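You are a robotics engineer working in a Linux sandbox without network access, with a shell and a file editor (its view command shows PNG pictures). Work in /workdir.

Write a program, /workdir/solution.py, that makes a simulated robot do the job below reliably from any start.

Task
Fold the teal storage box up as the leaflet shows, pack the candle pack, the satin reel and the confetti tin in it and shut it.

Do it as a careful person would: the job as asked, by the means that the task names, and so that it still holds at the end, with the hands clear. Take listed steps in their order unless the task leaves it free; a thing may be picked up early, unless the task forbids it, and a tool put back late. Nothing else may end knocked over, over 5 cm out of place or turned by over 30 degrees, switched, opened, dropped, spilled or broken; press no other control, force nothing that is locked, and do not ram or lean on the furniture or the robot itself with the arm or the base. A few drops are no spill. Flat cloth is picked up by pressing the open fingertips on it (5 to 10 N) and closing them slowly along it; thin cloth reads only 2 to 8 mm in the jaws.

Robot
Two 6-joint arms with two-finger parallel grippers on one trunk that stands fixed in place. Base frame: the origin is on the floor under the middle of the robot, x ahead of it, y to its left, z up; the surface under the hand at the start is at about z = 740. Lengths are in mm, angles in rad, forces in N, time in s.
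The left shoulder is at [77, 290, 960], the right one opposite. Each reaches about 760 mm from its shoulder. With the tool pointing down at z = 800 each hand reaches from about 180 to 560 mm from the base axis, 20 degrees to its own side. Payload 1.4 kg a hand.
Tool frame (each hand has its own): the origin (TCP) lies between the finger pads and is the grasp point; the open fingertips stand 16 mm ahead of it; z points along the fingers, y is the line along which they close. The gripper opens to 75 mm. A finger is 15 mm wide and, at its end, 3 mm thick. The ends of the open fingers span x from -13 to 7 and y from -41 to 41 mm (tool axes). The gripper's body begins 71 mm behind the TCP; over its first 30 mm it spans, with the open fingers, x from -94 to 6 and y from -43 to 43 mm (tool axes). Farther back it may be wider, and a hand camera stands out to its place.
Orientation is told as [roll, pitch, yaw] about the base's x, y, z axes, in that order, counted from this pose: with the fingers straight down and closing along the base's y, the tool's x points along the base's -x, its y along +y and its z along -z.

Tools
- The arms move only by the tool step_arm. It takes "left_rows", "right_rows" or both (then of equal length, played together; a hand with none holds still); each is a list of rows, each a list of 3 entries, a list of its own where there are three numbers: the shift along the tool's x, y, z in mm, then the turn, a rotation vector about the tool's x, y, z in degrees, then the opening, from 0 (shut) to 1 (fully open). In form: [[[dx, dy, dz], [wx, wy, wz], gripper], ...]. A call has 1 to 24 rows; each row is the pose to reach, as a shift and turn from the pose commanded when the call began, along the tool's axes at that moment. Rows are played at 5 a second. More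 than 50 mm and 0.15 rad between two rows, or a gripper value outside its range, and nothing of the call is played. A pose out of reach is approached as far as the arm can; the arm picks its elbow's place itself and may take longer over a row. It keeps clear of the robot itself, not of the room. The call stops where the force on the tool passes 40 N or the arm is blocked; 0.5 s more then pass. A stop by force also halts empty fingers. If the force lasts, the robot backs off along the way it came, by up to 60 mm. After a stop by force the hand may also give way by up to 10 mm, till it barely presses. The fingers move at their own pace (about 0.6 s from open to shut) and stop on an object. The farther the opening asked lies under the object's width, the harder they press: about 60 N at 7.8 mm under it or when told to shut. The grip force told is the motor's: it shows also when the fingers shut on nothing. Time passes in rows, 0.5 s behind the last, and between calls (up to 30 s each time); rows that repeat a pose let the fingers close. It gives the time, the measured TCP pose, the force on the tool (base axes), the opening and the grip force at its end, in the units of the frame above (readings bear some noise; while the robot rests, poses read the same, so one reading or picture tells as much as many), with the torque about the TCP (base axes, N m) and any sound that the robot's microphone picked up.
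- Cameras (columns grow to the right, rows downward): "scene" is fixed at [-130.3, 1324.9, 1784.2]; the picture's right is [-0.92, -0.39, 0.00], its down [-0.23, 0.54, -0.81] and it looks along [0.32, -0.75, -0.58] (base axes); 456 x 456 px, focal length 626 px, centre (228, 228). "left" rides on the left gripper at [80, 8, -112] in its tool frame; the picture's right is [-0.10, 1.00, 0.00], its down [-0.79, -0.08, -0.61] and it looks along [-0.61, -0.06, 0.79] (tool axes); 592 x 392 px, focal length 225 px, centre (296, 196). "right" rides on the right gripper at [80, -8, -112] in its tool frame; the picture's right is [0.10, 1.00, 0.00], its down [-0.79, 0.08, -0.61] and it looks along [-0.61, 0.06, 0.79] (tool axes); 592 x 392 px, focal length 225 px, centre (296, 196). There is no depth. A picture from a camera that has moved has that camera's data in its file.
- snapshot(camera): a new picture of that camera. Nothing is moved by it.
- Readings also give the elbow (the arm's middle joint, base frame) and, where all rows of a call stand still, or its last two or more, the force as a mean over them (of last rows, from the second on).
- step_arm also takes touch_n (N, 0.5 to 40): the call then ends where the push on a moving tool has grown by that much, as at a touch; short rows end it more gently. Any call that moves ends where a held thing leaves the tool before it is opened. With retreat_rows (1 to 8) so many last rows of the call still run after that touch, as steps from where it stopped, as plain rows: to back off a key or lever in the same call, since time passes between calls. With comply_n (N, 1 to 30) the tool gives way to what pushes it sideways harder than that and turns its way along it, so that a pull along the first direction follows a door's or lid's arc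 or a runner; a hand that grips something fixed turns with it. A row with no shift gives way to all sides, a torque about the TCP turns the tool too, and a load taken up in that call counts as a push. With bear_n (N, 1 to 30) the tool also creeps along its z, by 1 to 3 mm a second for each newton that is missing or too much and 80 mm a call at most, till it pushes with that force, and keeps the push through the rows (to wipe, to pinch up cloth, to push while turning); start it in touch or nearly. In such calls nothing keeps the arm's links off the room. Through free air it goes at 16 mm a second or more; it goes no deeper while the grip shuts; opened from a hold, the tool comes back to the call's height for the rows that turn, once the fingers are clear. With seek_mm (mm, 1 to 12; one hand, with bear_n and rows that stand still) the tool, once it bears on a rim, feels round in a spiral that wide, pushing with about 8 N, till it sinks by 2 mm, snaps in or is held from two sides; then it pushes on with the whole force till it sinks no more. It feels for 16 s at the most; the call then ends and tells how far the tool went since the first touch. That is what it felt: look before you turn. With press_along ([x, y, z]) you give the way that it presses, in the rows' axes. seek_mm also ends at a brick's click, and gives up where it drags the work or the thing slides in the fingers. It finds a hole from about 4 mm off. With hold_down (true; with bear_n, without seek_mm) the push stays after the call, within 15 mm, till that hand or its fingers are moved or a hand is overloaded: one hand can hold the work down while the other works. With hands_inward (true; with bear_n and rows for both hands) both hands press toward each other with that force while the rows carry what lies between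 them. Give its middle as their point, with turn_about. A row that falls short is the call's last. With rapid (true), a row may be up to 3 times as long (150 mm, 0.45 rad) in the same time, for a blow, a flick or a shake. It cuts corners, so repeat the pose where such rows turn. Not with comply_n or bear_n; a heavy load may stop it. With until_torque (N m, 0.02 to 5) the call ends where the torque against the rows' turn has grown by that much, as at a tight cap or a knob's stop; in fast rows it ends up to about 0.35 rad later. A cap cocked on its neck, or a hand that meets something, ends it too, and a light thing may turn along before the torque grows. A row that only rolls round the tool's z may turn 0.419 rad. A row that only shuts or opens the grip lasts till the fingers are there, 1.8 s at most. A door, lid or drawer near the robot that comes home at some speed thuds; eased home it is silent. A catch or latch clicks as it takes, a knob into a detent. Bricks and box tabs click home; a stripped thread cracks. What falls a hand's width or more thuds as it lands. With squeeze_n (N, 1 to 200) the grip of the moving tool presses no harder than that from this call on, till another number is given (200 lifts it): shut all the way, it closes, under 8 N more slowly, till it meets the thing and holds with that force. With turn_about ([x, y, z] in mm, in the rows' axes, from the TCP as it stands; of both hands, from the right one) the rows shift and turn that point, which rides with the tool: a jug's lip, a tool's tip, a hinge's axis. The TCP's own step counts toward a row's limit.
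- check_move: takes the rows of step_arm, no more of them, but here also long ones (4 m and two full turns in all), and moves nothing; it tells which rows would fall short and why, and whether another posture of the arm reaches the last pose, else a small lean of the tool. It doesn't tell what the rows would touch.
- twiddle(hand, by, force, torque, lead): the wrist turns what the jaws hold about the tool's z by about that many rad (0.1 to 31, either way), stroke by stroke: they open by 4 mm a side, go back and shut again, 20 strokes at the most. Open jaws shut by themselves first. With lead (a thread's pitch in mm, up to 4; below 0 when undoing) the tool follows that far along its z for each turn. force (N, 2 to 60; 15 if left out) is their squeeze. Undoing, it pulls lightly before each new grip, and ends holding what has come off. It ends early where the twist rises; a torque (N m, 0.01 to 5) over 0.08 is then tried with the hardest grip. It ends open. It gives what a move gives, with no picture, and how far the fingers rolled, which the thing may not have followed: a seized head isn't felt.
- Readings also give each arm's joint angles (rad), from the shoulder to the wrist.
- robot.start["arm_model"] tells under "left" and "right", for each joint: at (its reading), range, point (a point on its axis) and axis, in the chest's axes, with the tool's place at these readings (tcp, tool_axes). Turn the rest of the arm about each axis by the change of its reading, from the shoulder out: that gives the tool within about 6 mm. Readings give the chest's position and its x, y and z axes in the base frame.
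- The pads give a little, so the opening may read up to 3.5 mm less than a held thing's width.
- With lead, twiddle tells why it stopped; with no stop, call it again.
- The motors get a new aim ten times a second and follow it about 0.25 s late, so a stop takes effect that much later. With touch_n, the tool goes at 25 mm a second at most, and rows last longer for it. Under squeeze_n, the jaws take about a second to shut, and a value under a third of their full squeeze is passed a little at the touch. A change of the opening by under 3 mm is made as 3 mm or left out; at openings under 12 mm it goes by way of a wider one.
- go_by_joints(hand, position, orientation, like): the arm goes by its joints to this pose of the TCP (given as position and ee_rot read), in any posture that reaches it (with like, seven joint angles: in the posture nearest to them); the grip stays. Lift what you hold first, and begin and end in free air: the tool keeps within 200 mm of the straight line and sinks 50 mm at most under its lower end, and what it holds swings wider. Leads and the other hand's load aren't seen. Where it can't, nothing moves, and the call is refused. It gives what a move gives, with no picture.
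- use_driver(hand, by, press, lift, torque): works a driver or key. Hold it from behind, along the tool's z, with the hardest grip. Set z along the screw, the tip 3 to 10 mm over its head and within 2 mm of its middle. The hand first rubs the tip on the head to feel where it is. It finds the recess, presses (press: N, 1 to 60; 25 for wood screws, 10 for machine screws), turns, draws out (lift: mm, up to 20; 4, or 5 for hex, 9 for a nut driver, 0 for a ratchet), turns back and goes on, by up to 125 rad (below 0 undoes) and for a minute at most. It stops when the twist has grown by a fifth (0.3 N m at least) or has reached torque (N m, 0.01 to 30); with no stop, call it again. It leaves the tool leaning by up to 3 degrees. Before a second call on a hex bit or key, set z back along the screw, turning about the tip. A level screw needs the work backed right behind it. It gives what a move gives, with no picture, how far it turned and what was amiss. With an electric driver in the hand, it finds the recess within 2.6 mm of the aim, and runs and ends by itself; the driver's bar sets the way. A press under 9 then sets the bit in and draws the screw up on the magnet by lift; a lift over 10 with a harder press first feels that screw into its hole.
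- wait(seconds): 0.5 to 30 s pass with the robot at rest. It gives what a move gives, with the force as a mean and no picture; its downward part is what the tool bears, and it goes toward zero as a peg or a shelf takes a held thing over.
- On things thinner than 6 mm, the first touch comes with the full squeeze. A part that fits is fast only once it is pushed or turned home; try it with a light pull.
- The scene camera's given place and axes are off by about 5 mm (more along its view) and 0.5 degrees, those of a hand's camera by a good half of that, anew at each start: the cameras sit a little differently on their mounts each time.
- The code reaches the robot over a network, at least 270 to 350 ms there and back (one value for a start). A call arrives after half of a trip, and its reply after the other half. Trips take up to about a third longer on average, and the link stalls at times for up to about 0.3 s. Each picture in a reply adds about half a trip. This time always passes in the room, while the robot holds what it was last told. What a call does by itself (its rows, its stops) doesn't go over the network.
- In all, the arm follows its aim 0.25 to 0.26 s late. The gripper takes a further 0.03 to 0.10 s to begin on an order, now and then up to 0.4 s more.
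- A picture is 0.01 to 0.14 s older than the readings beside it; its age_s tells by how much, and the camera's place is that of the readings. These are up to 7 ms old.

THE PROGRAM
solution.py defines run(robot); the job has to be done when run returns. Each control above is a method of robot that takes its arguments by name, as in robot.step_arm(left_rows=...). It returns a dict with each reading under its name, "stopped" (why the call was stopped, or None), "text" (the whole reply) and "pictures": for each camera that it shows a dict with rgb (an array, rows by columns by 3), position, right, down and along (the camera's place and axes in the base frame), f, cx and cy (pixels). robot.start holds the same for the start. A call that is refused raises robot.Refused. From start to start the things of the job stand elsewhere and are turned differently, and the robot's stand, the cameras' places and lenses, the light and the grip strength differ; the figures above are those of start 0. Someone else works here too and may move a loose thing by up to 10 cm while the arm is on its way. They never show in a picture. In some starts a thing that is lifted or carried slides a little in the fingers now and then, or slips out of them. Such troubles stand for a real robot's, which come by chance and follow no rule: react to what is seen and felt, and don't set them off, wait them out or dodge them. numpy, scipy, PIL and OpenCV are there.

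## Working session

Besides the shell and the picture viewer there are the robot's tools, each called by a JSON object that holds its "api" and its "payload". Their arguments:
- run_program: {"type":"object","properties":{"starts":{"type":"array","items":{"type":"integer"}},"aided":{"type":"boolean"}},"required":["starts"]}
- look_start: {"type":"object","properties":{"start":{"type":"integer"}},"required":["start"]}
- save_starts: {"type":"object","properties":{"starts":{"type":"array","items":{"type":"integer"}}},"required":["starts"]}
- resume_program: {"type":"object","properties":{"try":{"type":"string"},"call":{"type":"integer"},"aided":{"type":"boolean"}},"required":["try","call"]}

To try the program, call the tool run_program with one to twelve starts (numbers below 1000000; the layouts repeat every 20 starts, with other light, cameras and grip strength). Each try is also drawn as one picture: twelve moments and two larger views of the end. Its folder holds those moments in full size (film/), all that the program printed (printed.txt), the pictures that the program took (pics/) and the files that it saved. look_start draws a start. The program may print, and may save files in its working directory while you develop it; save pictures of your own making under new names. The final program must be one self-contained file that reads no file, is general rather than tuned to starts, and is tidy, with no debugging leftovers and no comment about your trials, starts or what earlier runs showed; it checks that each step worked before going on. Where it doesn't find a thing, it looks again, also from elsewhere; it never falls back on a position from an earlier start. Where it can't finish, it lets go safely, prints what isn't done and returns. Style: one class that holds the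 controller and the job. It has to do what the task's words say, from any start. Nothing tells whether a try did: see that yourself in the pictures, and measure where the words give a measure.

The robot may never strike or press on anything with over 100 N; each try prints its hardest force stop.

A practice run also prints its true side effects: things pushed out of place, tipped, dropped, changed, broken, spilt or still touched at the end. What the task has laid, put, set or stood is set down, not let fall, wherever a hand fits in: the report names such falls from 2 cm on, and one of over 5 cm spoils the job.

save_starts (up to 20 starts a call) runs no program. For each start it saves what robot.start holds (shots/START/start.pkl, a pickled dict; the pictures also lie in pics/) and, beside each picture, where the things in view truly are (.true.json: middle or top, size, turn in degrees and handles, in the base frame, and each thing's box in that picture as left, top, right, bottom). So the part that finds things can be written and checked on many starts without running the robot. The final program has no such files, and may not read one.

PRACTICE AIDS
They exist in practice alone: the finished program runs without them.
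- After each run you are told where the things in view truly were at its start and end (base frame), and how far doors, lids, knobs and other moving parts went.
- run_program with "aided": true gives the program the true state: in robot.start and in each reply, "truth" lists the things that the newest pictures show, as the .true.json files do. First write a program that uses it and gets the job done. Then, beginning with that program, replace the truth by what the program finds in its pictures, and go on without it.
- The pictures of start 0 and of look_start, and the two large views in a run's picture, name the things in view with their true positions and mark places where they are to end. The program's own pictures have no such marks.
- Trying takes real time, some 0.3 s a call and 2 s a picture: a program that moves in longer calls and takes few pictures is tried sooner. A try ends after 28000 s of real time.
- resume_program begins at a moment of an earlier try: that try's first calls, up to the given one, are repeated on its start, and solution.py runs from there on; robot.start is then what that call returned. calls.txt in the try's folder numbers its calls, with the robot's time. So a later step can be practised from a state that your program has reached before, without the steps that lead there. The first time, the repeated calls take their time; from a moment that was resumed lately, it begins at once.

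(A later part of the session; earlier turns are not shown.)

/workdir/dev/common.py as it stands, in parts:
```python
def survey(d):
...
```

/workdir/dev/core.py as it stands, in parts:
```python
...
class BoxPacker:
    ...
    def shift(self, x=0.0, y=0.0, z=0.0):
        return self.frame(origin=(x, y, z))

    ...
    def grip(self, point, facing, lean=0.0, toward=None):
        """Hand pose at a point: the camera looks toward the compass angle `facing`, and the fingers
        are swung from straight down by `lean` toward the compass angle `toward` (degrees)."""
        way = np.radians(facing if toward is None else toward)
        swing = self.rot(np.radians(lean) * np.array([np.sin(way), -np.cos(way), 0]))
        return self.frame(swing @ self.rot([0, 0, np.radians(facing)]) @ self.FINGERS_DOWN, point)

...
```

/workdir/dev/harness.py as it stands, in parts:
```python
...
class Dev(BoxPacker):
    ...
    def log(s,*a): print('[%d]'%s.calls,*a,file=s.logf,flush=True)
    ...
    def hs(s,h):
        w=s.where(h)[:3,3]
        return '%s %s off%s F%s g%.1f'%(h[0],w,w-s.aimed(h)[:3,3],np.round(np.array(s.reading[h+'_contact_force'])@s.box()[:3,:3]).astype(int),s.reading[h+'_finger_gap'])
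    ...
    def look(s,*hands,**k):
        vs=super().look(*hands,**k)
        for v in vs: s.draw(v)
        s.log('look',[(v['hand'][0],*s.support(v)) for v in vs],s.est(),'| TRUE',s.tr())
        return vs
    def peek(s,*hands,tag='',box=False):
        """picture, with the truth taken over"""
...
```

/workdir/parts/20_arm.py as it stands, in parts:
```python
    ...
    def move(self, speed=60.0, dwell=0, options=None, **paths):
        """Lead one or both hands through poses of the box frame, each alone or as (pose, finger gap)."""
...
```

```bash
cd /workdir && cat parts/30_blank.py parts/40_see.py parts/45_lens.py
```

```text
    # ------------------------------------------------------------------ the blank

    def build_blank(self):
        """Panels as (parent, outward direction, distance of the crease, outline), and points on their edges."""
        def mirrored(outline):
            return [(-x, y) for x, y in outline[::-1]]

        def whole(half):
            return half + mirrored(half)

        def arc(x, y, radius, start, end):
            return [(x + radius * np.cos(a), y + radius * np.sin(a)) for a in np.radians(np.linspace(start, end, 5))]

        ear = [(90, 59.8), (141, 59.8), (145, 63.8), (145, 100), (119, 114.2), (90, 116)]
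        self.panels = {
            "base": (None, None, None, whole([(93.5, -56.5), (93.5, 56.5)])),
            "front": ("base", (0, -1), 56.5, whole(arc(0, -117.3, 11, 90, 0) + [(90, -117.3), (90, -56.5)])),
            "back": ("base", (0, 1), 56.5, whole([(90, 56.5), (90, 117.7)])),
            "lid": ("back", (0, 1), 117.7, whole([(82, 117.7), (82, 228)])),
            "tuck": ("lid", (0, 1), 228, whole([(78.6, 228)] + arc(58, 263.6, 20.6, 0, 90)))}
        sides = {
            "front ear": ("front", 90, [(x, -y) for x, y in ear[::-1]]),
            "back ear": ("back", 90, ear),
            "outer": ("base", 93.5, [(93.5, -58), (154.5, -58), (154.5, 58), (93.5, 58)]),
            "top": ("outer", 154.5, [(154.5, -54.5), (161.3, -54.3), (161.3, 54.3), (154.5, 54.5)]),
            "inner": ("top", 161.3, [(161.3, -54.3), (223.2, -51), (223.2, 51), (161.3, 54.3)]),
            "wing": ("lid", 82, [(82, 120.5), (92, 122.7), (105, 129.2), (118, 141.3), (129, 155.6),
                                 (136.6, 169), (136.6, 204), (82, 223)])}
        for side, sign in (("right ", 1), ("left ", -1)):
            for name, (parent, crease, outline) in sides.items():
                self.panels[side + name] = (side + parent if parent in sides else parent, (sign, 0), crease,
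                                            outline if sign > 0 else mirrored(outline))
        self.index = {name: i for i, name in enumerate(self.panels)}
        self.carried = np.eye(len(self.panels), dtype=bool)
        self.plan = np.full((900, 1000), -1, np.int8)
        self.hinge_axes, self.hinge_points = np.zeros((2, len(self.panels), 3))
        for i, (parent, outward, crease, outline) in enumerate(self.panels.values()):
            cv2.fillPoly(self.plan, [np.round((np.array(outline) + (250, 140)) * 32).astype(np.int32)], i, shift=4)
            if parent:
                self.carried[i] |= self.carried[self.index[parent]]
                self.hinge_axes[i, :2], self.hinge_points[i, :2] = (outward[1], -outward[0]), np.multiply(outward, crease)
        loops = [(i, panel[3], False) for i, panel in enumerate(self.panels.values())]
        for x in (-87.6, 87.6):
            for y in (-30, 30):
                loops.append((0, [(x - 2.4, y - 11.7), (x - 2.4, y + 11.7), (x + 2.4, y + 11.7), (x + 2.4, y - 11.7)], True))
        rim = []
        for owner, outline, is_slot in loops:
            for start, end in zip(np.array(outline), np.roll(outline, -1, axis=0)):
                length = np.linalg.norm(end - start)
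                count = int(length / 4)
                for part in (np.arange(count) + 0.5) / max(count, 1):
                    point, normal = start + part * (end - start), (end - start)[::-1] * (1, -1) / length
                    beyond = -1 if is_slot else self.panel_at(point + 0.8 * normal)
                    if beyond < owner:
                        rim.append([*point, *normal, owner, beyond])
        rim = np.array(rim)
        self.rim_points, self.rim_normals = rim[:, :2], rim[:, 2:4]
        self.rim_owner, self.rim_beyond = rim[:, 4].astype(int), rim[:, 5].astype(int)

    def panel_at(self, points):
        columns = np.clip(np.round((points[..., 0] + 250) * 2), 0, 999).astype(int)
        rows = np.clip(np.round((points[..., 1] + 140) * 2), 0, 899).astype(int)
        return self.plan[rows, columns]

    def box(self, state=None):
        place = (self.state if state is None else state)[self.BOX_STATE]
        return self.frame(self.rot([place[3], place[4], 0]) @ self.rot([0, 0, place[5]]), place[:3])

    def angle(self, name):
        return np.degrees(self.state[self.CREASE_STATE + self.index[name]])

    def panel_frames(self, state=None):
        """For each panel, the move from the flat blank's middle plane to its place in the box frame."""
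        angles = (self.state if state is None else state)[self.CREASE_STATE:]
        frames = [self.shift(z=self.CARD / 2)]
        for i, panel in list(enumerate(self.panels.values()))[1:]:
            frames.append(frames[self.index[panel[0]]] @ self.about(self.hinge_axes[i] * angles[i], self.hinge_points[i]))
        return np.array(frames)

    def visible_rim(self, frames, eye):
        """Edge points that show from an eye: their numbers, places, outward normals and tangents."""
        axes = frames[self.rim_owner, :3, :3]
        points = np.einsum("nij,nj->ni", axes[:, :, :2], self.rim_points) + frames[self.rim_owner, :3, 3]
        normals = np.einsum("nij,nj->ni", axes[:, :, :2], self.rim_normals)
        tangents = np.cross(axes[:, :, 2], normals)
        views = (eye - points) / np.linalg.norm(eye - points, axis=1, keepdims=True)
        facing = (views * axes[:, :, 2]).sum(1)
        across = np.cross(tangents, views)
        across *= (np.sign((across * normals).sum(1)) / (np.linalg.norm(across, axis=1) + 1e-9))[:, None]
        onward = np.einsum("nij,nj->ni", frames[self.rim_beyond, :3, :2], self.rim_normals)
        cut = self.rim_beyond < 0
        shown = (np.abs(facing) > 0.12) & (cut | ((onward * across).sum(1) < -0.1))
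        points = points + np.where(cut[:, None], axes[:, :, 2] * np.sign(facing)[:, None], across) * self.CARD / 2
        for i, frame in enumerate(frames):
            local_eye, local = (eye - frame[:3, 3]) @ frame[:3, :3], (points - frame[:3, 3]) @ frame[:3, :3]
            behind = np.flatnonzero(shown & (local[:, 2] * local_eye[2] < 0) & (self.rim_owner != i) & (self.rim_beyond != i))
            hits = local_eye + (local[behind] - local_eye) * (local_eye[2] / (local_eye[2] - local[behind, 2:]))
            shown[behind[self.panel_at(hits) == i]] = False
        return np.flatnonzero(shown), points[shown], across[shown], tangents[shown]

    # ------------------------------------------------------------------ seeing

    def told_camera(self, picture):
        axes = np.array([picture["right"], picture["down"], picture["along"]]).T
        return self.frame(Rotation.from_matrix(axes).as_matrix(), picture["position"])

    def lens(self, hand, errors=None):
        """The camera's true pose on its hand."""
        errors = self.state[self.ARM_STATE[hand]] if errors is None else errors
        mount = self.mount[hand]
        return self.frame(self.rot(errors[15:18]) @ mount[:3, :3], mount[:3, 3] + errors[12:15])

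    def camera(self, view, errors=None):
        return self.true_pose(view["hand"], view["joints"], errors) @ self.lens(view["hand"], errors)

    @staticmethod
    def project(view, points):
        return points[..., :2] / np.maximum(points[..., 2:], 1.0) * view["f"] + (view["cx"] - 0.5, view["cy"] - 0.5)

    def hand_solids(self, gap, margin=0.0):
        """Corner points of convex solids that make up a hand, in its own frame."""
        solids = []
        for sign in (-1, 1):
            for pair in zip(self.FINGER, self.FINGER[1:]):
                solids.append([(x, sign * y, z + margin * (z == 0)) for z, back, thick in pair
                               for x in (back - margin, 6.5 + margin) for y in (gap / 2 - margin, gap / 2 + thick + margin)])
        solids.append([(x, y, z) for x in (-94, 6.5 + margin) for y in (-45 - margin, 45 + margin) for z in (-76 + margin, -100)])
        solids.append([(x, y, z) for x in (-78, -10) for y in (-34, 34) for z in (-100, -230)])
        return np.array(solids, float)

    def take_view(self, hand, picture=None):
        """A hand camera's picture with its tealness and a mask of where the hands hide the scene."""
        view = dict(picture or self.robot.snapshot(camera=hand)["pictures"][hand], hand=hand)
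        told = self.told_camera(view) @ self.inverse(self.mount[hand])
        view["joints"] = self.solve_joints(hand, told, self.joints(hand))[0]
        red, green, blue = cv2.split(cv2.GaussianBlur(view["rgb"].astype(np.float32), (0, 0), 0.7))
        view["teal"] = np.minimum((green + blue) / 2, green * 1.04) - red
        view["purity"] = view["teal"] / (green + 12) * (blue < 1.25 * green + 4)
        view["hidden"] = np.zeros(red.shape, np.float32)
        to_camera = self.inverse(self.camera(view))
        for other in self.HANDS:
            pose = self.inverse(self.lens(hand)) if other == hand else to_camera @ self.true_pose(other, self.joints(other))
            for solid in self.apply(pose, self.hand_solids(self.reading[other + "_finger_gap"], 2.5)):
                if solid[:, 2].max() > 20 and (other == hand or solid[:, 2].min() > 5):
                    corners = self.project(view, solid[solid[:, 2] > 5])
                    cv2.fillConvexPoly(view["hidden"], cv2.convexHull(corners.round().astype(np.int32)), 1.0)
        view["hidden"][int(1.6 * view["cy"]):, int(0.45 * view["cx"]):int(1.55 * view["cx"])] = 1
        return view

    def edge_model(self, view, state):
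        """The edge points that a view should show in a state, with their pixels and outward directions."""
        frames = self.panel_frames(state)
        eye = self.inverse(self.box(state)) @ self.camera(view, state[self.ARM_STATE[view["hand"]]])
        numbers, points, across, tangents = self.visible_rim(frames, eye[:3, 3])
        to_camera = self.inverse(eye)
        local = self.apply(to_camera, points)
        pixels = self.project(view, local)
        keep = (local[:, 2] > 25) & (np.abs(pixels - (view["cx"], view["cy"])) < (view["cx"] - 3, view["cy"] - 3)).all(1)
        keep[keep] = view["hidden"][pixels[keep, 1].astype(int), pixels[keep, 0].astype(int)] == 0
        pixels, local = pixels[keep], local[keep]
        normals = (self.project(view, local + tangents[keep] @ eye[:3, :3]) - pixels)[:, ::-1] * (1, -1)
        normals /= np.linalg.norm(normals, axis=1, keepdims=True) + 1e-9
        outward = ((self.project(view, local + across[keep] @ eye[:3, :3]) - pixels) * normals).sum(1)
        return {"numbers": numbers[keep], "points": points[keep], "local": local, "pixels": pixels,
                "normals": normals * np.sign(outward)[:, None], "scale": np.abs(outward), "frames": frames, "eye": eye}

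    @staticmethod
    def find_edges(view, model, windows):
        """Along each normal, the offset of the likeliest step down from teal, and whether there is one."""
        count = len(model["pixels"])
        if not count:
            return np.zeros(0), np.zeros(0, bool)
        windows = np.broadcast_to(windows, count)[:, None]
        half = np.ceil(windows.max()) + 2.5
        offsets = np.arange(-half, half + 0.1, 0.5)
        grid = (model["pixels"][:, None] + model["normals"][:, None] * offsets[:, None]).astype(np.float32)
        teal, purity, hidden = (cv2.remap(view[key], grid, None, cv2.INTER_LINEAR, borderValue=border)
                                for key, border in (("teal", 0), ("purity", 0), ("hidden", 1)))
        offsets, slope = offsets[4:-4], teal[:, 2:-6] - teal[:, 6:-2]
        drop = (teal[:, 1:-7] - np.minimum(teal[:, 6:-2], teal[:, 7:-1])) / np.maximum(teal[:, 1:-7], 18)
        valid = (purity[:, :-8] > 0.22) & (hidden[:, :-8] + hidden[:, 8:] == 0) & (drop > 0.35) & (np.abs(offsets) <= windows)
        valid[:, 1:-1] &= (slope[:, 1:-1] >= slope[:, 2:]) & (slope[:, 1:-1] >= slope[:, :-2])
        merit = valid * np.minimum(drop, 0.7) * np.exp(-0.8 * (offsets / windows) ** 2)
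        best, rows = np.clip(merit.argmax(1), 1, len(offsets) - 2), np.arange(count)
        before, at, after = slope[rows, best - 1], slope[rows, best], slope[rows, best + 1]
        return offsets[best] + 0.25 * np.clip((before - after) / (before - 2 * at + after + 1e-6), -1, 1), merit[rows, best] > 0

    def edge_jacobian(self, view, state, model):
        """How each edge point moves along its normal in the picture with each part of the state."""
        local, normals, arm = model["local"], model["normals"], self.ARM_STATE[view["hand"]]
        pull = np.c_[normals, -(normals * local[:, :2]).sum(1) / local[:, 2]] * view["f"] / local[:, 2:]
        camera, box = self.camera(view, state[arm]), self.box(state)
        if "twists" not in view:
            view["twists"] = np.array([self.twist(camera, self.camera(view, state[arm] + step)) / 1e-5
                                       for step in np.eye(24) * 1e-5]).T
        jac = np.zeros((len(local), len(state)))
        in_room, in_box = pull @ camera[:3, :3].T, pull @ model["eye"][:3, :3].T
        jac[:, arm] = -np.c_[in_room, np.cross(local @ camera[:3, :3].T, in_room)] @ view["twists"]
        jac[:, self.BOX_STATE] = np.c_[in_room, np.cross(model["points"] @ box[:3, :3].T, in_room)]
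        for i, frame in list(enumerate(model["frames"]))[1:]:
            moved = self.carried[self.rim_owner[model["numbers"]], i]
            lever = model["points"][moved] - self.apply(frame, self.hinge_points[i])
            jac[moved, self.CREASE_STATE + i] = np.cross(lever, in_box[moved]) @ frame[:3, :3] @ self.hinge_axes[i]
        return jac

    def fit(self, views, state, widths=(24, 16, 10, 6, 4, 3, 2, 2)):
        """Pull a state onto the edges seen, held by the present estimate; gives it and its covariance."""
        cov = self.cov
        for width in widths:
            parts = []
            for view in views:
                model = self.edge_model(view, state)
                jac = self.edge_jacobian(view, state, model)
                slack = 1.2 + 0.6 * model["scale"]
                windows = np.maximum(np.minimum(2.5 * np.sqrt(((jac @ self.cov) * jac).sum(1)) + slack, width), slack)
                offsets, found = self.find_edges(view, model, windows)
                parts.append(np.c_[jac, offsets, windows, np.hypot(1.0, 1.2 * model["scale"])][found])
            parts = np.vstack(parts)
            jac, (offsets, windows, sigmas) = parts[:, :-3], parts[:, -3:].T
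            offsets = offsets + jac @ (state - self.state)
            change = state - self.state
            for spread in (1.0, 0.6, 0.4, 0.4):
                weights = 1 / (1 + ((offsets - jac @ change) / (spread * windows)) ** 2) ** 2 / (sigmas ** 2 + (windows / 5) ** 2)
                cov = np.linalg.solve(np.eye(len(state)) + self.cov @ (jac.T * weights) @ jac, self.cov)
                change = cov @ (jac.T * weights) @ offsets
            state = self.state + change
        return state, (cov + cov.T) / 2

    def support(self, view, state=None, panels=None, slack=1.5):
        """How many of the edge points due in a view are found there, and how many are due."""
        model = self.edge_model(view, self.state if state is None else state)
        found = self.find_edges(view, model, slack + 0.5 * model["scale"])[1]
        if panels:
            found = found[np.isin(self.rim_owner[model["numbers"]], [self.index[p] for p in panels])]
        return int(found.sum()), len(found)

    def age(self, view):
        """The local part of an arm's error fades as the arm moves on."""
        hand = view["hand"]
        kept = 0.9 * np.exp(-np.linalg.norm(view["joints"] - self.seen_at[hand]) / 0.3)
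        local = np.arange(self.ARM_STATE[hand].stop - 6, self.ARM_STATE[hand].stop)
        self.state[local] *= kept
        self.cov[local] *= kept
        self.cov[:, local] *= kept
        self.cov[local, local] += (1 - kept ** 2) * np.square(self.ARM_SIGMA[-6:])
        self.seen_at[hand] = view["joints"]

    def expect(self, name, degrees, spread):
        """Start a crease's estimate afresh."""
        i = self.CREASE_STATE + self.index[name]
        self.cov[i], self.cov[:, i] = 0, 0
        self.state[i], self.cov[i, i] = np.radians(degrees), np.radians(spread) ** 2

    def disturb(self, slide, lift=0.0):
        """Allow that the box has slid or tipped by about so many mm."""
        self.cov[self.BOX_STATE, self.BOX_STATE] += np.diag(np.square([slide, slide, lift, lift / 80, lift / 80, slide / 120]))

    def look(self, *hands):
        views = [self.take_view(hand) for hand in hands]
        for view in views:
            self.age(view)
        self.state, self.cov = self.fit(views, self.state)
        return views

    def overhead(self, view, image, height, cell):
        """An image laid out on a level plane, rows along x from 100 and columns along y from -500."""
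        x, y = np.meshgrid(np.arange(100, 800, cell), np.arange(-500, 600, cell), indexing="ij")
        local = self.apply(self.inverse(self.camera(view)), np.stack([x, y, np.full(x.shape, height)], -1))
        return cv2.remap(image, self.project(view, local).astype(np.float32), None, cv2.INTER_LINEAR) * (local[..., 2] > 20)

    def locate_blank(self, view):
        """Search the table for the flat blank's outline and fit it; tells whether it is there."""
        cell, size = 5.0, 125
        vote = np.where(view["purity"] > 0.25, 1, -1).astype(np.float32) * (1 - view["hidden"])
        table = np.pad(self.overhead(view, vote, self.TABLE + self.CARD, cell), size // 2).astype(np.float32)
        x, y = (np.indices((size, size)) - size // 2) * cell
        best = (-np.inf,)
        for yaw in np.radians(np.arange(-270, 90, 4)):
            shape = self.panel_at(np.stack([x * np.cos(yaw) + y * np.sin(yaw), y * np.cos(yaw) - x * np.sin(yaw)], -1)) >= 0
            shape = shape.astype(np.float32)
            merit = cv2.matchTemplate(table, 2 * shape - cv2.dilate(shape, np.ones((7, 7))), cv2.TM_CCORR)
            _, top, _, (column, row) = cv2.minMaxLoc(merit)
            best = max(best, (top, 100 + row * cell, -500 + column * cell, yaw))
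        self.state[self.BOX_STATE] = (best[1], best[2], self.TABLE, 0, 0, best[3])
        self.disturb(20)
        state, cov = self.fit([view], self.state)
        found, due = self.support(view, state)
        if found < max(80, 0.5 * due):
            return False
        self.state, self.cov = state, cov
        return True

    def fit_lens(self, view):
        """Refine where the camera sits on its hand from the outline of the open fingers."""
        hand = view["hand"]
        half = self.reading[hand + "_finger_gap"] / 2
        points, tangents, outward = [], [], []
        for sign in (-1, 1):
            for start, end, count, side in self.FINGER_OUTLINE:
                line = (np.linspace(start, end, count) + (0, half, 0)) * (1, sign, 1)
                points += list(line)
                tangents += [(line[-1] - line[0]) * 0.01] * count
                outward += [np.multiply(side, (1, sign, 1))] * count
        points = np.array(points)
        light = cv2.GaussianBlur(view["rgb"][..., 1].astype(np.float32), (0, 0), 0.7)
        arm = self.ARM_STATE[hand]
        state = self.state
        for width in (14, 10, 6, 4, 2, 2):
            lens = self.lens(hand, state[arm])
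            pixels, ahead, beside = (self.project(view, self.apply(self.inverse(lens), points + step))
                                     for step in (0, tangents, outward))
            normals = (ahead - pixels)[:, ::-1] * (1, -1)
            normals *= (np.sign(((beside - pixels) * normals).sum(1)) / np.linalg.norm(normals, axis=1))[:, None]
            offsets = np.arange(-width - 1, width + 1.1, 0.25)
            grid = (pixels[:, None] + normals[:, None] * offsets[:, None]).astype(np.float32)
            profile = cv2.remap(light, grid, None, cv2.INTER_CUBIC)
            rise = profile[:, 8:] - profile[:, :-8]
            contrast = rise / (profile[:, :-8] + 10)
            contrast[:, 1:-1] *= (rise[:, 1:-1] >= rise[:, 2:]) & (rise[:, 1:-1] >= rise[:, :-2])
            jac = np.zeros((len(points), len(state)))
            for i in range(12, 18):
                nudged = self.inverse(self.lens(hand, state[arm] + np.eye(24)[i] * 1e-4))
                jac[:, arm.start + i] = ((self.project(view, self.apply(nudged, points)) - pixels) * normals).sum(1) / 1e-4
            change = state - self.state
            seen = offsets[5 + contrast[:, 1:-1].argmax(1)] + jac @ change
            for spread in (1.0, 0.5, 0.3):
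                weights = (contrast[:, 1:-1].max(1) > 0.12) / (1 + ((seen - jac @ change) / (spread * width)) ** 2) ** 2
                cov = np.linalg.solve(np.eye(len(state)) + self.cov @ (jac.T * weights) @ jac, self.cov)
                change = cov @ (jac.T * weights) @ seen
            state = self.state + change
        self.lens_res = np.where(weights > 0, seen - jac @ change, np.nan)
        if (weights > 0.3).mean() < 0.65:
            return False
        self.state, self.cov = state, (cov + cov.T) / 2
        return True
```

```bash
cd /workdir && cat build.py dev/harness.py dev/common.py dev/e1.py L show.py; ls runs start0/pics
```

```text
#!/usr/bin/env python3
"""build.py exp.py [try call]  |  build.py final"""
import sys,glob,pickle,base64
src=''.join(open(f).read() for f in sorted(glob.glob('/workdir/parts/*.py')))
open('/workdir/dev/core.py','w').write(src)
if len(sys.argv)<2: sys.exit()
if sys.argv[1]=='final':
    src=src.rstrip()+'\n\n\ndef run(robot):\n    BoxPacker(robot).run()\n'
else:
    saved=''
    if len(sys.argv)>2: saved=base64.b64encode(pickle.load(open(glob.glob(f'/workdir/runs/{sys.argv[2]}*')[0]+'/states.pkl','rb'))[int(sys.argv[3])]).decode()
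    src+=f'\nSAVED={saved!r}\n'+open('/workdir/dev/harness.py').read()+open('/workdir/dev/common.py').read()+open(sys.argv[1]).read()
compile(src,'s','exec'); open('/workdir/solution.py','w').write(src)

import pickle, base64, time, traceback
np.set_printoptions(precision=1, suppress=True, linewidth=200)
TRUE = {'front':'front wall','back':'back wall','lid':'lid','tuck':'tuck flap'}
for _s in ('left ','right '):
    TRUE.update({_s+'front ear':_s+'front ear',_s+'back ear':_s+'back ear',_s+'outer':_s+'outer wall',_s+'top':_s+'wall top',_s+'inner':_s+'inner wall',_s+'wing':_s+'lid wing'})
def short(n):
    n=n.replace('teal storage box ','')
    return {'front wall':'F','back wall':'B','front':'F','back':'B','lid':'lid','tuck':'tuck'}.get(n) or ('tuck' if n.split()[0] not in('left','right') else n[0].upper()+{'front ear':'fe','back ear':'be','outer wall':'o','outer':'o','wall top':'t','top':'t','inner wall':'i','inner':'i','lid wing':'w','wing':'w'}[n.split(' ',1)[1]])
STATIC=('robot','reading','plan','panels','index','carried','hinge_axes','hinge_points','rim_points','rim_normals','rim_owner','rim_beyond','logf','states','views','edge_distance')
class Spy:
    def __init__(s,robot,dev): s._r=robot; s._d=dev; s.start=robot.start; s.Refused=robot.Refused
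    def __getattr__(s,name):
        def call(**k):
            d=s._d
            if name!='step_arm': d.keep()
            r=getattr(s._r,name)(**k); d.calls+=1
            if name=='snapshot':
                d.truth=r.get('truth') or []
            extra=[l for l in r['text'].split('\n') if not l.startswith(('left_','right_','time_s','chest','taken')) and 'joints allow' not in l]
            if extra or r['stopped']: d.log('!!',r['stopped'],extra)
            return r
        return call
class Dev(BoxPacker):
    def __init__(s,robot):
        s.logf=open('log.txt','w'); s.states={}; s.views=[]; s.calls=0; s.truth=robot.start.get('truth') or []
        if SAVED:
            s.build_blank(); s.__dict__.update(pickle.loads(base64.b64decode(SAVED))); s.reading=s.last_reading
        else: super().__init__(robot)
        s.robot=Spy(robot,s)
    def keep(s):
        s.last_reading={k:v for k,v in s.reading.items() if k not in('pictures','truth')}
        s.states[s.calls]=pickle.dumps({k:v for k,v in s.__dict__.items() if k not in STATIC})
    def play(s,*a,**k):
        s.keep(); return super().play(*a,**k)
    def step(s,*a,**k):
        r=super().step(*a,**k); s.keep(); return r
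    def log(s,*a): print('[%d]'%s.calls,*a,file=s.logf,flush=True)
    def tr(s):
        o=[]
        for t in s.truth:
            if t['name']=='teal storage box': o.insert(0,'box %d,%d,%d y%d t%d'%(*t['centre'],t['yaw'],t['tilt']))
            elif 'now' in t and abs(t['now'])>=1: o.append('%s=%d'%(short(t['name']),t['now']))
        return ' '.join(o[:1]+sorted(o[1:]))
    def est(s):
        b=s.state[s.BOX_STATE]
        return 'box %.0f,%.0f,%.0f y%.0f '%(b[0],b[1],b[2]+1.4,np.degrees(b[5]))+' '.join(sorted('%s=%.0f'%(short(n),s.angle(n)) for n in list(s.panels)[1:] if abs(s.angle(n))>=1))
    def hs(s,h):
        w=s.where(h)[:3,3]
        return '%s %s off%s F%s g%.1f'%(h[0],w,w-s.aimed(h)[:3,3],np.round(np.array(s.reading[h+'_contact_force'])@s.box()[:3,:3]).astype(int),s.reading[h+'_finger_gap'])
    def take_view(s,hand,picture=None):
        v=super().take_view(hand,picture); v['call']=s.calls
        s.views.append(dict(call=s.calls,hand=hand,pic={k:v[k] for k in('rgb','position','right','down','along','f','cx','cy')},truth=s.truth))
        return v
    def draw(s,v):
        im=cv2.resize((255*(v['rgb'][...,::-1]/255.)**0.75).astype('u1'),None,fx=2,fy=2,interpolation=cv2.INTER_CUBIC)
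        m=s.edge_model(v,s.state); f=s.find_edges(v,m,1.5+.5*m['scale'])[1]
        for p,g in zip(m['pixels'],f): cv2.circle(im,tuple(np.round(p*2+.5).astype(int).tolist()),1,(0,255,255) if g else (0,0,255),-1)
        cv2.imwrite('v%03d.jpg'%v['call'],cv2.rotate(im,cv2.ROTATE_180))
    def look(s,*hands,**k):
        vs=super().look(*hands,**k)
        for v in vs: s.draw(v)
        s.log('look',[(v['hand'][0],*s.support(v)) for v in vs],s.est(),'| TRUE',s.tr())
        return vs
    def peek(s,*hands,tag='',box=False):
        """picture, with the truth taken over"""
        T={}
        vs=[]
        for h in hands:
            if h=='scene':
                r=s.robot.snapshot(camera=h); cv2.imwrite('v%03d.jpg'%s.calls,cv2.resize(r['pictures'][h]['rgb'][...,::-1],None,fx=1.72,fy=1.72,interpolation=cv2.INTER_CUBIC))
            else: vs.append(s.take_view(h))
            T.update({t['name']:t for t in s.truth})
        s.truth=list(T.values()); names={short(n):n for n in list(s.panels)[1:]}
        for t in s.truth:
            if 'now' in t: s.expect(names[short(t['name'])],t['now'],0.5)
            elif box and t['name']=='teal storage box':
                b=s.state[s.BOX_STATE]; now=np.array([*t['centre'][:2],np.radians(t['yaw'])])
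                if not hasattr(s,'boxoff'): s.boxoff=b[[0,1,5]]-now
                b[[0,1,5]]=now+s.boxoff
        for v in vs: s.draw(v)
        s.log(tag,s.tr(),'|',' | '.join(s.hs(h) for h in hands if h!='scene'))
def run(robot):
    d=Dev(robot)
    try: experiment(d)
    except Exception: d.log(' / '.join(l.strip()[:150] for l in traceback.format_exc().split('\n')[3:] if l.strip() and l.strip()[0] not in '~^' and 'File' not in l))
    d.keep(); d.log('end',d.reading['time_s'],'cpu',round(time.process_time()))
    pickle.dump(d.states,open('states.pkl','wb')); pickle.dump(d.views,open('views.pkl','wb'))
def survey(d):
    for h in d.HANDS:
        v=d.take_view(h,d.robot.start['pictures'][h]); d.log('lens',d.fit_lens(v))
        if h=='left': d.locate_blank(v)
    W=d.inverse(d.box())
    d.move(150,left=W@d.grip((340,240,900),-50,10),right=W@d.grip((370,-20,900),60,15),dwell=1); d.look('left','right')
    d.move(150,left=W@d.grip((330,200,850),0,0),right=W@d.grip((340,0,840),20,25),dwell=1); d.look('left','right')
    d.move(150,left=W@d.grip((430,280,840),-95,30),right=W@d.grip((420,40,850),100,25,60),dwell=1); d.look('left','right')
def experiment(d):
    survey(d); d.peek("left",box=True)
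    def P(r,a,lean,dz=0,g=20):
        a=np.radians(a); return d.grip((-45,-56.5-r*np.cos(a),r*np.sin(a)+dz),0,lean,90)@d.shift(y=g/2)
    H=lambda z:d.grip((75,0,z),180,35)
    d.move(120,left=(P(70,0,40,40),20),right=(H(40),60))
    d.move(40,left=P(70,0,40,8),right=H(-8)); d.look('left'); d.log(d.hs('right'))
    d.move(15,left=[P(69,0,40,-5),P(53,0,40,-5)]); d.peek('left','right')
    d.move(15,left=[P(54,0,40,3),P(54,10,40,1)]); d.peek('left','right')
    d.move(15,left=[P(53,20,40),P(48,28,40)]); d.peek('left','right')
    d.move(25,left=[P(42,40,40),P(40,50,40)]); d.peek('left','right')
    d.move(25,left=[P(40,20,40)]); d.peek('left',tag='back')
    prev=20
    for top in(90,115,140):
        d.move(40,left=[P(42,a,max(40-max(a-50,0),0)) for a in np.arange(top,prev,-10)[::-1]]); d.peek('left','right',tag=top)
        prev=top-65
        d.move(40,left=[P(42,a,max(40-max(a-50,0),0)) for a in np.arange(prev,top,10)[::-1]]); d.peek('left',tag='back')
    d.reading=d.robot.wait(seconds=20); d.peek('left','scene',tag='wait')
#!/bin/bash
d=$(ls -d /workdir/runs/${1}* | tail -1); echo $d; cat $d/log.txt
#!/usr/bin/env python3
"""show.py run cols scale calls..."""
import sys,glob,cv2
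sys.path.insert(0,'/workdir/tmp')
from mont import mont
d=sorted(glob.glob(f'/workdir/runs/{sys.argv[1]}*'))[-1]; ims=[]
for c in sys.argv[4:]:
    i=cv2.imread(f'{d}/v{int(c):03d}.jpg')
    if i.shape[1]>1000: i=i[150:]
    else: i=cv2.resize(i,(634,634))
    cv2.putText(i,c,(5,35),0,1.2,(0,255,255),2); ims.append(i)
mont(ims,int(sys.argv[2]),'/workdir/tmp/a.png',float(sys.argv[3]))
runs:
002_start1
003_start1
004_start2
004_start3
005_start2
006_start2
007_start2
008_start2
009_start2
010_start2

start0/pics:
000_left.json
000_left.png
000_right.json
000_right.png
000_scene.json
000_scene.png
```

View /workdir/start0/pics/000_scene.png

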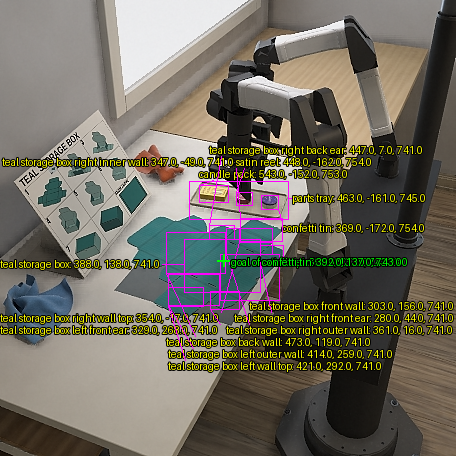

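```bash
cd /workdir && python3 -c "
import json
t=json.load(open('shots/2/pics/000_left.true.json')) if __import__('os').path.exists('shots/2/pics/000_left.true.json') else None
print(type(t))
import glob
print(glob.glob('shots/2/*')+glob.glob('shots/2/*/*'))
for x in (t if isinstance(t,list) else t.get('things',t)): print(json.dumps(x)[:420])
"; ./L 010
```

```text
<class 'dict'>
['shots/2/start.pkl', 'shots/2/pics', 'shots/2/pics/000_scene.png', 'shots/2/pics/000_left.json', 'shots/2/pics/000_left.png', 'shots/2/pics/000_scene.json', 'shots/2/pics/000_scene.true.json', 'shots/2/pics/000_right.true.json', 'shots/2/pics/000_right.png', 'shots/2/pics/000_left.true.json', 'shots/2/pics/000_right.json']
{"name": "teal storage box", "centre": [401.0, 171.0, 741.0], "size": [186.0, 113.0, 3.0], "yaw": -90.0, "tilt": 0, "foot_top_z": [740.0, 743.0], "box": [270, 120, 393, 185]}
{"name": "candle pack", "centre": [532.0, -176.0, 753.0], "size": [50.0, 80.0, 18.0], "yaw": -81.0, "tilt": 0, "foot_top_z": [744.0, 762.0], "box": [132, 199, 179, 236]}
{"name": "teal storage box inside", "top": [405.0, 171.0, 743.0], "size": [142.0, 86.0], "yaw": -90.0}
{"name": "satin reel", "centre": [438.0, -186.0, 754.0], "size": [48.0, 48.0, 20.0], "yaw": -94.0, "tilt": 0, "foot_top_z": [744.0, 764.0], "box": [112, 166, 148, 194]}
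{"name": "confetti tin", "centre": [358.0, -194.0, 754.0], "size": [48.0, 48.0, 20.0], "yaw": -74.0, "tilt": 0, "foot_top_z": [744.0, 764.0], "box": [81, 122, 122, 154]}
{"name": "teal storage box front wall", "centre": [314.0, 170.0, 741.0], "moves": "turns", "axis": [-0.01, 1.0, 0.0], "pivot": [344.0, 170.0, 741.0], "now": 0.0, "shut_open": [90.0, 0.0], "box": [267, 76, 400, 124]}
{"name": "teal storage box right front ear", "centre": [316.0, 55.0, 741.0], "handles": [[320.0, 36.0, 741.0]], "moves": "turns", "axis": [-1.0, -0.01, 0.0], "pivot": [314.0, 80.0, 741.0], "now": -0.0, "shut_open": [90.0, 0.0], "box": [233, 82, 272, 123]}
{"name": "teal storage box right outer wall", "centre": [402.0, 47.0, 741.0], "moves": "turns", "axis": [-1.0, -0.01, 0.0], "pivot": [401.0, 77.0, 741.0], "now": -0.0, "shut_open": [90.0, 0.0], "box": [230, 123, 276, 186]}
{"name": "teal storage box right wall top", "centre": [402.0, 13.0, 741.0], "moves": "turns", "axis": [-1.0, -0.01, 0.0], "pivot": [402.0, 16.0, 741.0], "now": 0.0, "shut_open": [90.0, 0.0], "box": [227, 126, 243, 184]}
{"name": "teal storage box left front ear", "centre": [315.0, 285.0, 741.0], "handles": [[318.0, 305.0, 741.0]], "moves": "turns", "axis": [1.0, 0.01, 0.0], "pivot": [313.0, 260.0, 741.0], "now": -0.0, "shut_open": [90.0, 0.0], "box": [391, 77, 436, 119]}
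{"name": "teal storage box right inner wall", "centre": [402.0, -21.0, 741.0], "handles": [[402.0, -43.0, 741.0]], "moves": "turns", "axis": [-1.0, -0.01, 0.0], "pivot": [402.0, 10.0, 741.0], "now": 0.0, "shut_open": [90.0, 0.0], "box": [192, 127, 240, 184]}
{"name": "teal storage box back wall", "centre": [488.0, 171.0, 741.0], "moves": "turns", "axis": [0.01, -1.0, 0.0], "pivot": [457.0, 171.0, 741.0], "now": -0.0, "shut_open": [90.0, 0.0], "box": [278, 184, 377, 211]}
{"name": "teal storage box right back ear", "centre": [487.0, 56.0, 741.0], "handles": [[483.0, 37.0, 741.0]], "moves": "turns", "axis": [-1.0, -0.01, 0.0], "pivot": [489.0, 81.0, 741.0], "now": 0.0, "shut_open": [90.0, 0.0], "box": [251, 186, 280, 210]}
{"name": "teal storage box left outer wall", "centre": [400.0, 295.0, 741.0], "moves": "turns", "axis": [1.0, 0.01, 0.0], "pivot": [400.0, 264.0, 741.0], "now": -0.0, "shut_open": [90.0, 0.0], "box": [379, 119, 435, 185]}
{"name": "parts tray", "centre": [453.0, -184.0, 745.0], "size": [130.0, 280.0, 11.0], "yaw": -84.0, "tilt": 0, "foot_top_z": [740.0, 751.0], "box": [52, 103, 191, 239]}
{"name": "teal storage box left wall top", "centre": [400.0, 328.0, 741.0], "moves": "turns", "axis": [1.0, 0.01, 0.0], "pivot": [400.0, 325.0, 741.0], "now": 0.0, "shut_open": [90.0, 0.0], "box": [414, 122, 438, 183]}
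/workdir/runs/010_start2
[0] lens True
[0] lens True
[3] look [('l', 333, 415), ('r', 295, 388)] box 400,170,741 y-91  | TRUE box 401,171,741 y-90 t0
[6] look [('l', 287, 342), ('r', 385, 518)] box 398,170,741 y-90  | TRUE box 401,171,741 y-90 t0
[9] look [('l', 362, 469), ('r', 345, 449)] box 399,169,741 y-90  | TRUE box 401,171,741 y-90 t0
[10]  box 401,171,741 y-90 t0 | l [-119.    20.9   98.7] off[ 0.5  0.1 -0.3] F[ 1 -4  0] g74.9
[12] !! None ["left hand out of reach, approached as far as the arm can: row 5 (row 5: the arm would meet the robot's body; short by 4.0 mm and 0.0 rad)"]
[12] d.move(40,left=P(70,0,40,8),right=H(-8)); d.look('left'); d.log(d.hs('right')) / self.play({h: t + t[-1:] * dwell for h, t in tracks.items()}, **(options or {})) / s.keep(); return super().play(*a,**k) / self.step(rows, options) / r=super().step(*a,**k); s.keep(); return r / raise RuntimeError(f"a move fell short: {self.reading['stopped'] or 'out of reach'}") / RuntimeError: a move fell short: out of reach
[12] end 19.3 cpu 2
```

```bash
cd /workdir && ls -la tmp pics | head -80; python3 -c "
import pickle,numpy as np
np.set_printoptions(precision=2,suppress=True)
s=pickle.load(open('shots/2/start.pkl','rb'))
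for h in ('left','right'):
    m=s['arm_model'][h]
    for k,v in m.items(): print(h,k,np.array(v).tolist())
print(s['text'])
"
```

```text
pics:
total 8
drwxr-xr-x 2 agent agent 4096 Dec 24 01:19 .
drwxr-xr-x 9 agent agent 4096 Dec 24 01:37 ..

tmp:
total 2856
drwxr-xr-x 2 agent agent    4096 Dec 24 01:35 .
drwxr-xr-x 9 agent agent    4096 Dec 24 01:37 ..
-rw-r--r-- 1 agent agent 1053631 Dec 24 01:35 a.png
-rw-r--r-- 1 agent agent 1182213 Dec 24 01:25 b.png
-rw-r--r-- 1 agent agent    1191 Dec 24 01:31 fing.py
-rw-r--r-- 1 agent agent    2072 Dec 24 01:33 kin1.py
-rw-r--r-- 1 agent agent     784 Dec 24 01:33 kin2.py
-rw-r--r-- 1 agent agent     753 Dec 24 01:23 mont.py
-rw-r--r-- 1 agent agent     912 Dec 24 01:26 plan1.py
-rw-r--r-- 1 agent agent  626072 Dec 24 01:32 pnp1.pkl
-rw-r--r-- 1 agent agent    2187 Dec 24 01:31 pnp1.py
-rw-r--r-- 1 agent agent    8297 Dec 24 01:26 poses.json
-rw-r--r-- 1 agent agent     600 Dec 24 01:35 t1.py
-rw-r--r-- 1 agent agent     651 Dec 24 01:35 t2.py
-rw-r--r-- 1 agent agent     725 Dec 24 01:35 t3.py
left at [0.53896, 0.26075, 0.0, 1.54619, 1.32523, 1.55875, 0.53267]
left range [[-2.58309, 3.01942], [-1.53589, 2.05949], [0.0, 0.0], [0.03491, 3.05433], [-1.53589, 1.53589], [0.03491, 3.10669], [-2.05949, 2.05949]]
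left point [[60.0, 300.0, -40.9], [77.2, 289.7, 0.0], [77.2, 289.7, 0.0], [135.6, 254.8, 255.1], [352.0, 125.3, 256.1], [386.5, 104.7, 182.5], [352.7, 124.4, 146.8]]
left axis [[0.0, 0.0, -1.0], [0.5133, 0.8582, 0.0], [0.0, 0.0, 0.0], [0.5133, 0.8582, 0.0], [0.5133, 0.8582, 0.0], [0.8582, -0.5133, 0.0094], [-0.0019, 0.0151, 0.9999]]
left slides [False, False, False, False, False, False, False]
left tcp [308.9, 122.7, 15.7]
left tool_axes [[-1.0, 0.0063, -0.002], [0.0064, 0.9999, -0.0151], [0.0019, -0.0151, -0.9999]]
right at [0.49655, 0.20193, 0.0, 1.4556, 1.47445, 1.55893, 0.49445]
right range [[-2.58309, 3.01942], [-1.53589, 2.05949], [0.0, 0.0], [0.03491, 3.05433], [-1.53589, 1.53589], [0.03491, 3.10669], [-2.05949, 2.05949]]
right point [[60.0, -300.0, -40.9], [77.6, -290.5, 0.0], [77.6, -290.5, 0.0], [124.1, -265.2, 258.6], [343.3, -146.5, 297.2], [378.7, -127.4, 223.6], [344.0, -145.6, 187.9]]
right axis [[0.0, 0.0, 1.0], [-0.4764, 0.8793, 0.0], [0.0, 0.0, 0.0], [-0.4764, 0.8793, 0.0], [-0.4764, 0.8793, 0.0], [-0.8792, -0.4763, -0.0096], [0.0027, 0.015, -0.9999]]
right slides [False, False, False, False, False, False, False]
right tcp [300.4, -143.8, 56.8]
right tool_axes [[-1.0, -0.0021, -0.0028], [-0.0022, 0.9999, 0.015], [0.0027, 0.015, -0.9999]]
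time_s: 0.0
left_position: [309.1, 122.9, 975.8]
left_ee_rot: [-0.016, -0.002, -0.005]
left_contact_force: [0.7, 0.5, 0.1]
left_torque: [0.01, -0.01, 0.0]
left_finger_gap: 74.9
left_gripper_force: 0.0
left_joint angles: [0.539, 0.26, 0.0, 1.546, 1.325, 1.559, 0.532]
left_elbow: [134.9, 254.9, 1215.1]
right_position: [300.4, -143.6, 1017.0]
right_ee_rot: [0.016, -0.003, 0.002]
right_contact_force: [-0.5, -0.9, -0.4]
right_torque: [-0.03, 0.01, 0.0]
right_finger_gap: 74.9
right_gripper_force: 0.0
right_joint angles: [0.496, 0.202, 0.0, 1.456, 1.475, 1.559, 0.494]
right_elbow: [124.0, -265.0, 1219.2]
chest position: [0.0, 0.1, 960.2]
chest axes: [[1.0, 0.0004, 0.0], [-0.0004, 1.0, 0.0], [0.0, 0.0, 1.0]]
```

```bash
cd /workdir && ls runs/010_start2 runs/010_start2/film runs/002_start1 runs/002_start1/pics runs/003_start1/pics | head -120
```

```text
runs/002_start1:
pics

runs/002_start1/pics:
000_left.json
000_left.png
000_right.json
000_right.png
000_scene.json
000_scene.png

runs/003_start1/pics:
000_left.json
000_left.png
000_right.json
000_right.png
000_scene.json
000_scene.png
002_left.json
002_left.png
004_left.json
004_left.png
007_left.json
007_left.png
009_left.json
009_left.png
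010_scene.json
010_scene.png
012_left.json
012_left.png
015_right.json
015_right.png
016_scene.json
016_scene.png

runs/010_start2:
calls.txt
film
film.png
log.txt
pics
printed.txt
solution.py
states.pkl
v002.jpg
v003.jpg
v005.jpg
v006.jpg
v008.jpg
v009.jpg
v010.jpg
views.pkl

runs/010_start2/film:
00_0s.png
01_0s.png
02_8s.png
03_8s.png
04_8s.png
05_13s.png
06_13s.png
07_19s.png
08_19s.png
09_19s.png
10_19s.png
11_19s.png
```

View /workdir/runs/010_start2/film.png

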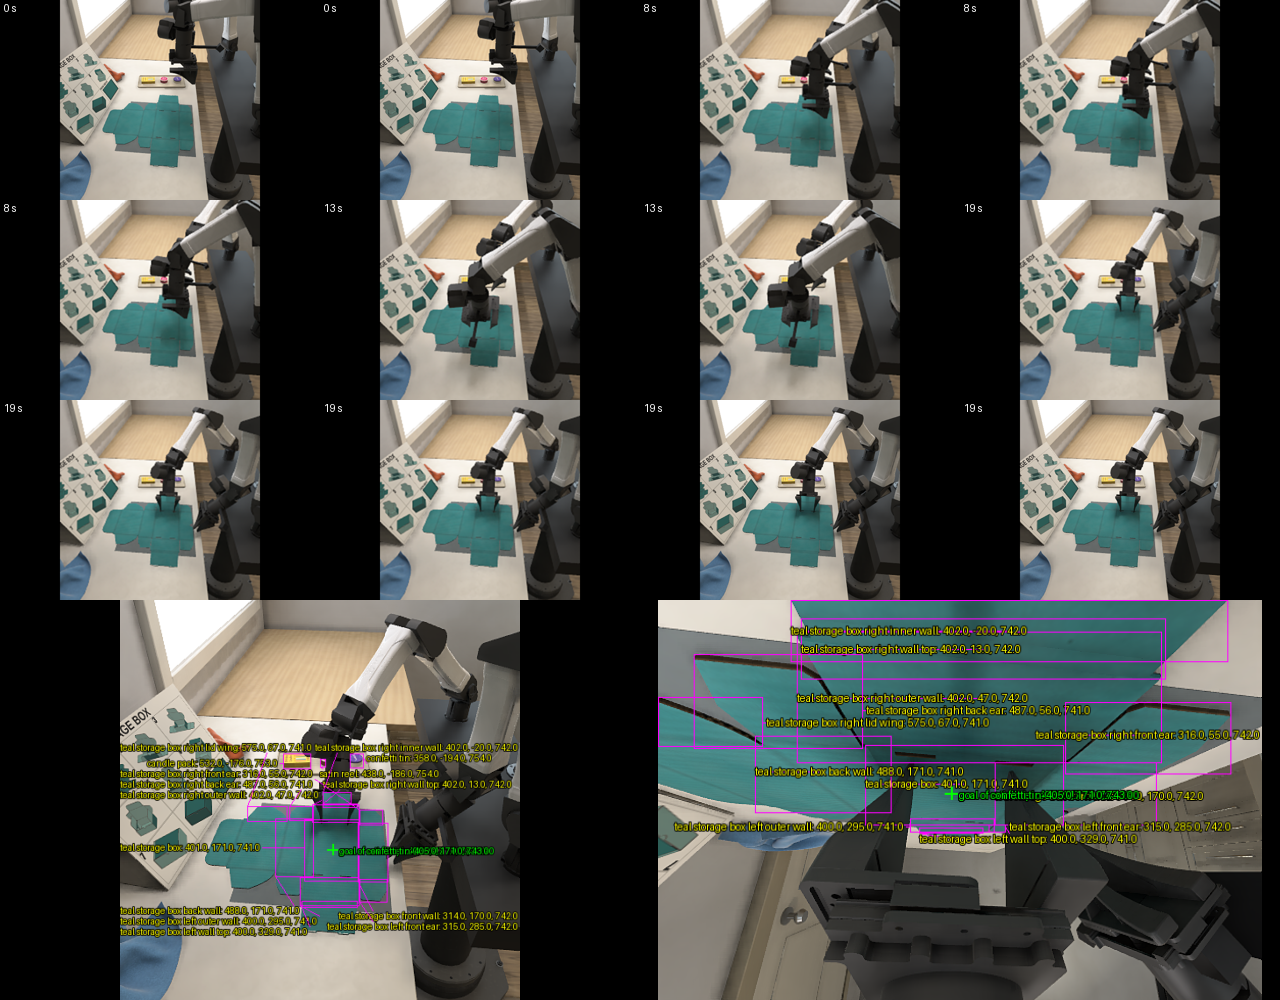

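```bash
cd /workdir && cat > dev/e1.py <<'E'
def experiment(d):
    survey(d); d.peek("left",box=True)
    L=15
    def P(r,a,lean=L,dz=0,g=20):
        a=np.radians(a); return d.grip((-45,-56.5-r*np.cos(a),r*np.sin(a)+dz),0,lean,90)@d.shift(y=g/2)
    H=lambda z:d.grip((75,10,z),180,35)
    d.move(120,left=(P(70,0,L,40),20),right=(H(40),60))
    d.move(40,left=P(70,0,L,8),right=H(-8)); d.look('left'); d.log(d.hs('right'))
    d.move(15,left=[P(69,0,L,-5),P(53,0,L,-5)]); d.peek('left','right')
    d.move(15,left=[P(54,0,L,3),P(54,10,L,1)]); d.peek('left','right')
    d.move(15,left=[P(53,20,L),P(48,28,L)]); d.peek('left','right')
    d.move(25,left=[P(46,40,L),P(44,50,L)]); d.peek('left','right')
    d.move(25,left=[P(52,20,L)]); d.peek('left',tag='back')
    prev=20
    for top in(90,115,140):
        d.move(40,left=[P(48,a,max(L-max(a-60,0),0)) for a in np.arange(top,prev,-10)[::-1]]); d.peek('left','right',tag=top)
        prev=top-65
        d.move(40,left=[P(50,a,max(L-max(a-60,0),0)) for a in np.arange(prev,top,10)[::-1]]); d.peek('left',tag='back')
    d.reading=d.robot.wait(seconds=20); d.peek('left','scene',tag='wait')
E
./build.py dev/e1.py
```

```text
(no output)
```

{"api": "run_program", "payload": {"starts": [2], "aided": true}}

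```text
start 2: the program ran to its end; ended at 49 s after 33 calls; force stops 0; side effects: box is still touched; picture: runs/011_start2/film.png
truly, at the start (base frame, mm): teal storage box middle [401.0, 171.0, 741.0], turned -90.0 degrees; candle pack middle [532.0, -176.0, 753.0], turned -81.0 degrees; teal storage box inside top [405.0, 171.0, 743.0], turned -90.0 degrees; satin reel middle [438.0, -186.0, 754.0], turned -94.0 degrees; confetti tin middle [358.0, -194.0, 754.0], turned -74.0 degrees; teal storage box front wall middle [314.0, 170.0, 741.0], turned to 0.0 degrees (shut 90.0, open 0.0); teal storage box right front ear middle [316.0, 55.0, 741.0], turned to -0.0 degrees (shut 90.0, open 0.0); teal storage box right outer wall middle [402.0, 47.0, 741.0], turned to -0.0 degrees (shut 90.0, open 0.0); teal storage box right wall top middle [402.0, 13.0, 741.0], turned to 0.0 degrees (shut 90.0, open 0.0); teal storage box left front ear middle [315.0, 285.0, 741.0], turned to -0.0 degrees (shut 90.0, open 0.0); teal storage box right inner wall middle [402.0, -21.0, 741.0], turned to 0.0 degrees (shut 90.0, open 0.0); teal storage box back wall middle [488.0, 171.0, 741.0], turned to -0.0 degrees (shut 90.0, open 0.0); teal storage box right back ear middle [487.0, 56.0, 741.0], turned to 0.0 degrees (shut 90.0, open 0.0); teal storage box left outer wall middle [400.0, 295.0, 741.0], turned to -0.0 degrees (shut 90.0, open 0.0); parts tray middle [453.0, -184.0, 745.0], turned -84.0 degrees; teal storage box left wall top middle [400.0, 328.0, 741.0], turned to 0.0 degrees (shut 90.0, open 0.0)
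truly, at the end (base frame, mm): teal storage box middle [408.0, 173.0, 741.0], turned -89.0 degrees; candle pack middle [532.0, -176.0, 753.0], turned -81.0 degrees; teal storage box inside top [412.0, 173.0, 743.0], turned -89.0 degrees; teal storage box right outer wall middle [410.0, 49.0, 741.0], turned to 0.0 degrees (shut 90.0, open 0.0); teal storage box front wall middle [321.0, 171.0, 742.0], turned to 0.0 degrees (shut 90.0, open 0.0); teal storage box right wall top middle [410.0, 15.0, 742.0], turned to -0.0 degrees (shut 90.0, open 0.0); teal storage box right back ear middle [495.0, 59.0, 742.0], turned to 0.0 degrees (shut 90.0, open 0.0); teal storage box left front ear middle [320.0, 286.0, 742.0], turned to 0.0 degrees (shut 90.0, open 0.0); teal storage box right front ear middle [324.0, 56.0, 742.0], turned to 0.0 degrees (shut 90.0, open 0.0); teal storage box right inner wall middle [411.0, -19.0, 742.0], turned to -0.0 degrees (shut 90.0, open 0.0); teal storage box back wall middle [495.0, 174.0, 741.0], turned to 0.0 degrees (shut 90.0, open 0.0); teal storage box left outer wall middle [406.0, 297.0, 742.0], turned to 0.0 degrees (shut 90.0, open 0.0); teal storage box left wall top middle [405.0, 330.0, 742.0], turned to -0.0 degrees (shut 90.0, open 0.0); teal storage box right lid wing middle [583.0, 71.0, 742.0], turned to 0.0 degrees (shut 90.0, open 0.0); teal storage box left inner wall middle [405.0, 364.0, 742.0], turned to -0.0 degrees (shut 90.0, open 0.0); teal storage box lid middle [580.0, 175.0, 742.0], turned to 0.0 degrees (shut 90.0, open 0.0)
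truly, parts that move: teal storage box front wall turns from 90 (shut) to 0 (open) degrees: 0 at the start, 0 to 0 on the way, 0 at the end; teal storage box right front ear turns from 90 (shut) to 0 (open) degrees: -0 at the start, -0 to -0 on the way, 0 at the end; teal storage box right outer wall turns from 90 (shut) to 0 (open) degrees: -0 at the start, -0 to -0 on the way, 0 at the end; teal storage box right wall top turns from 90 (shut) to 0 (open) degrees: 0 at the start, 0 to 0 on the way, -0 at the end; teal storage box left front ear turns from 90 (shut) to 0 (open) degrees: -0 at the start, -0 to -0 on the way, 0 at the end; teal storage box right inner wall turns from 90 (shut) to 0 (open) degrees: 0 at the start, 0 to 0 on the way, -0 at the end; teal storage box back wall turns from 90 (shut) to 0 (open) degrees: -0 at the start, -0 to -0 on the way, 0 at the end; teal storage box right back ear turns from 90 (shut) to 0 (open) degrees: 0 at the start, 0 to 0 on the way, 0 at the end
```

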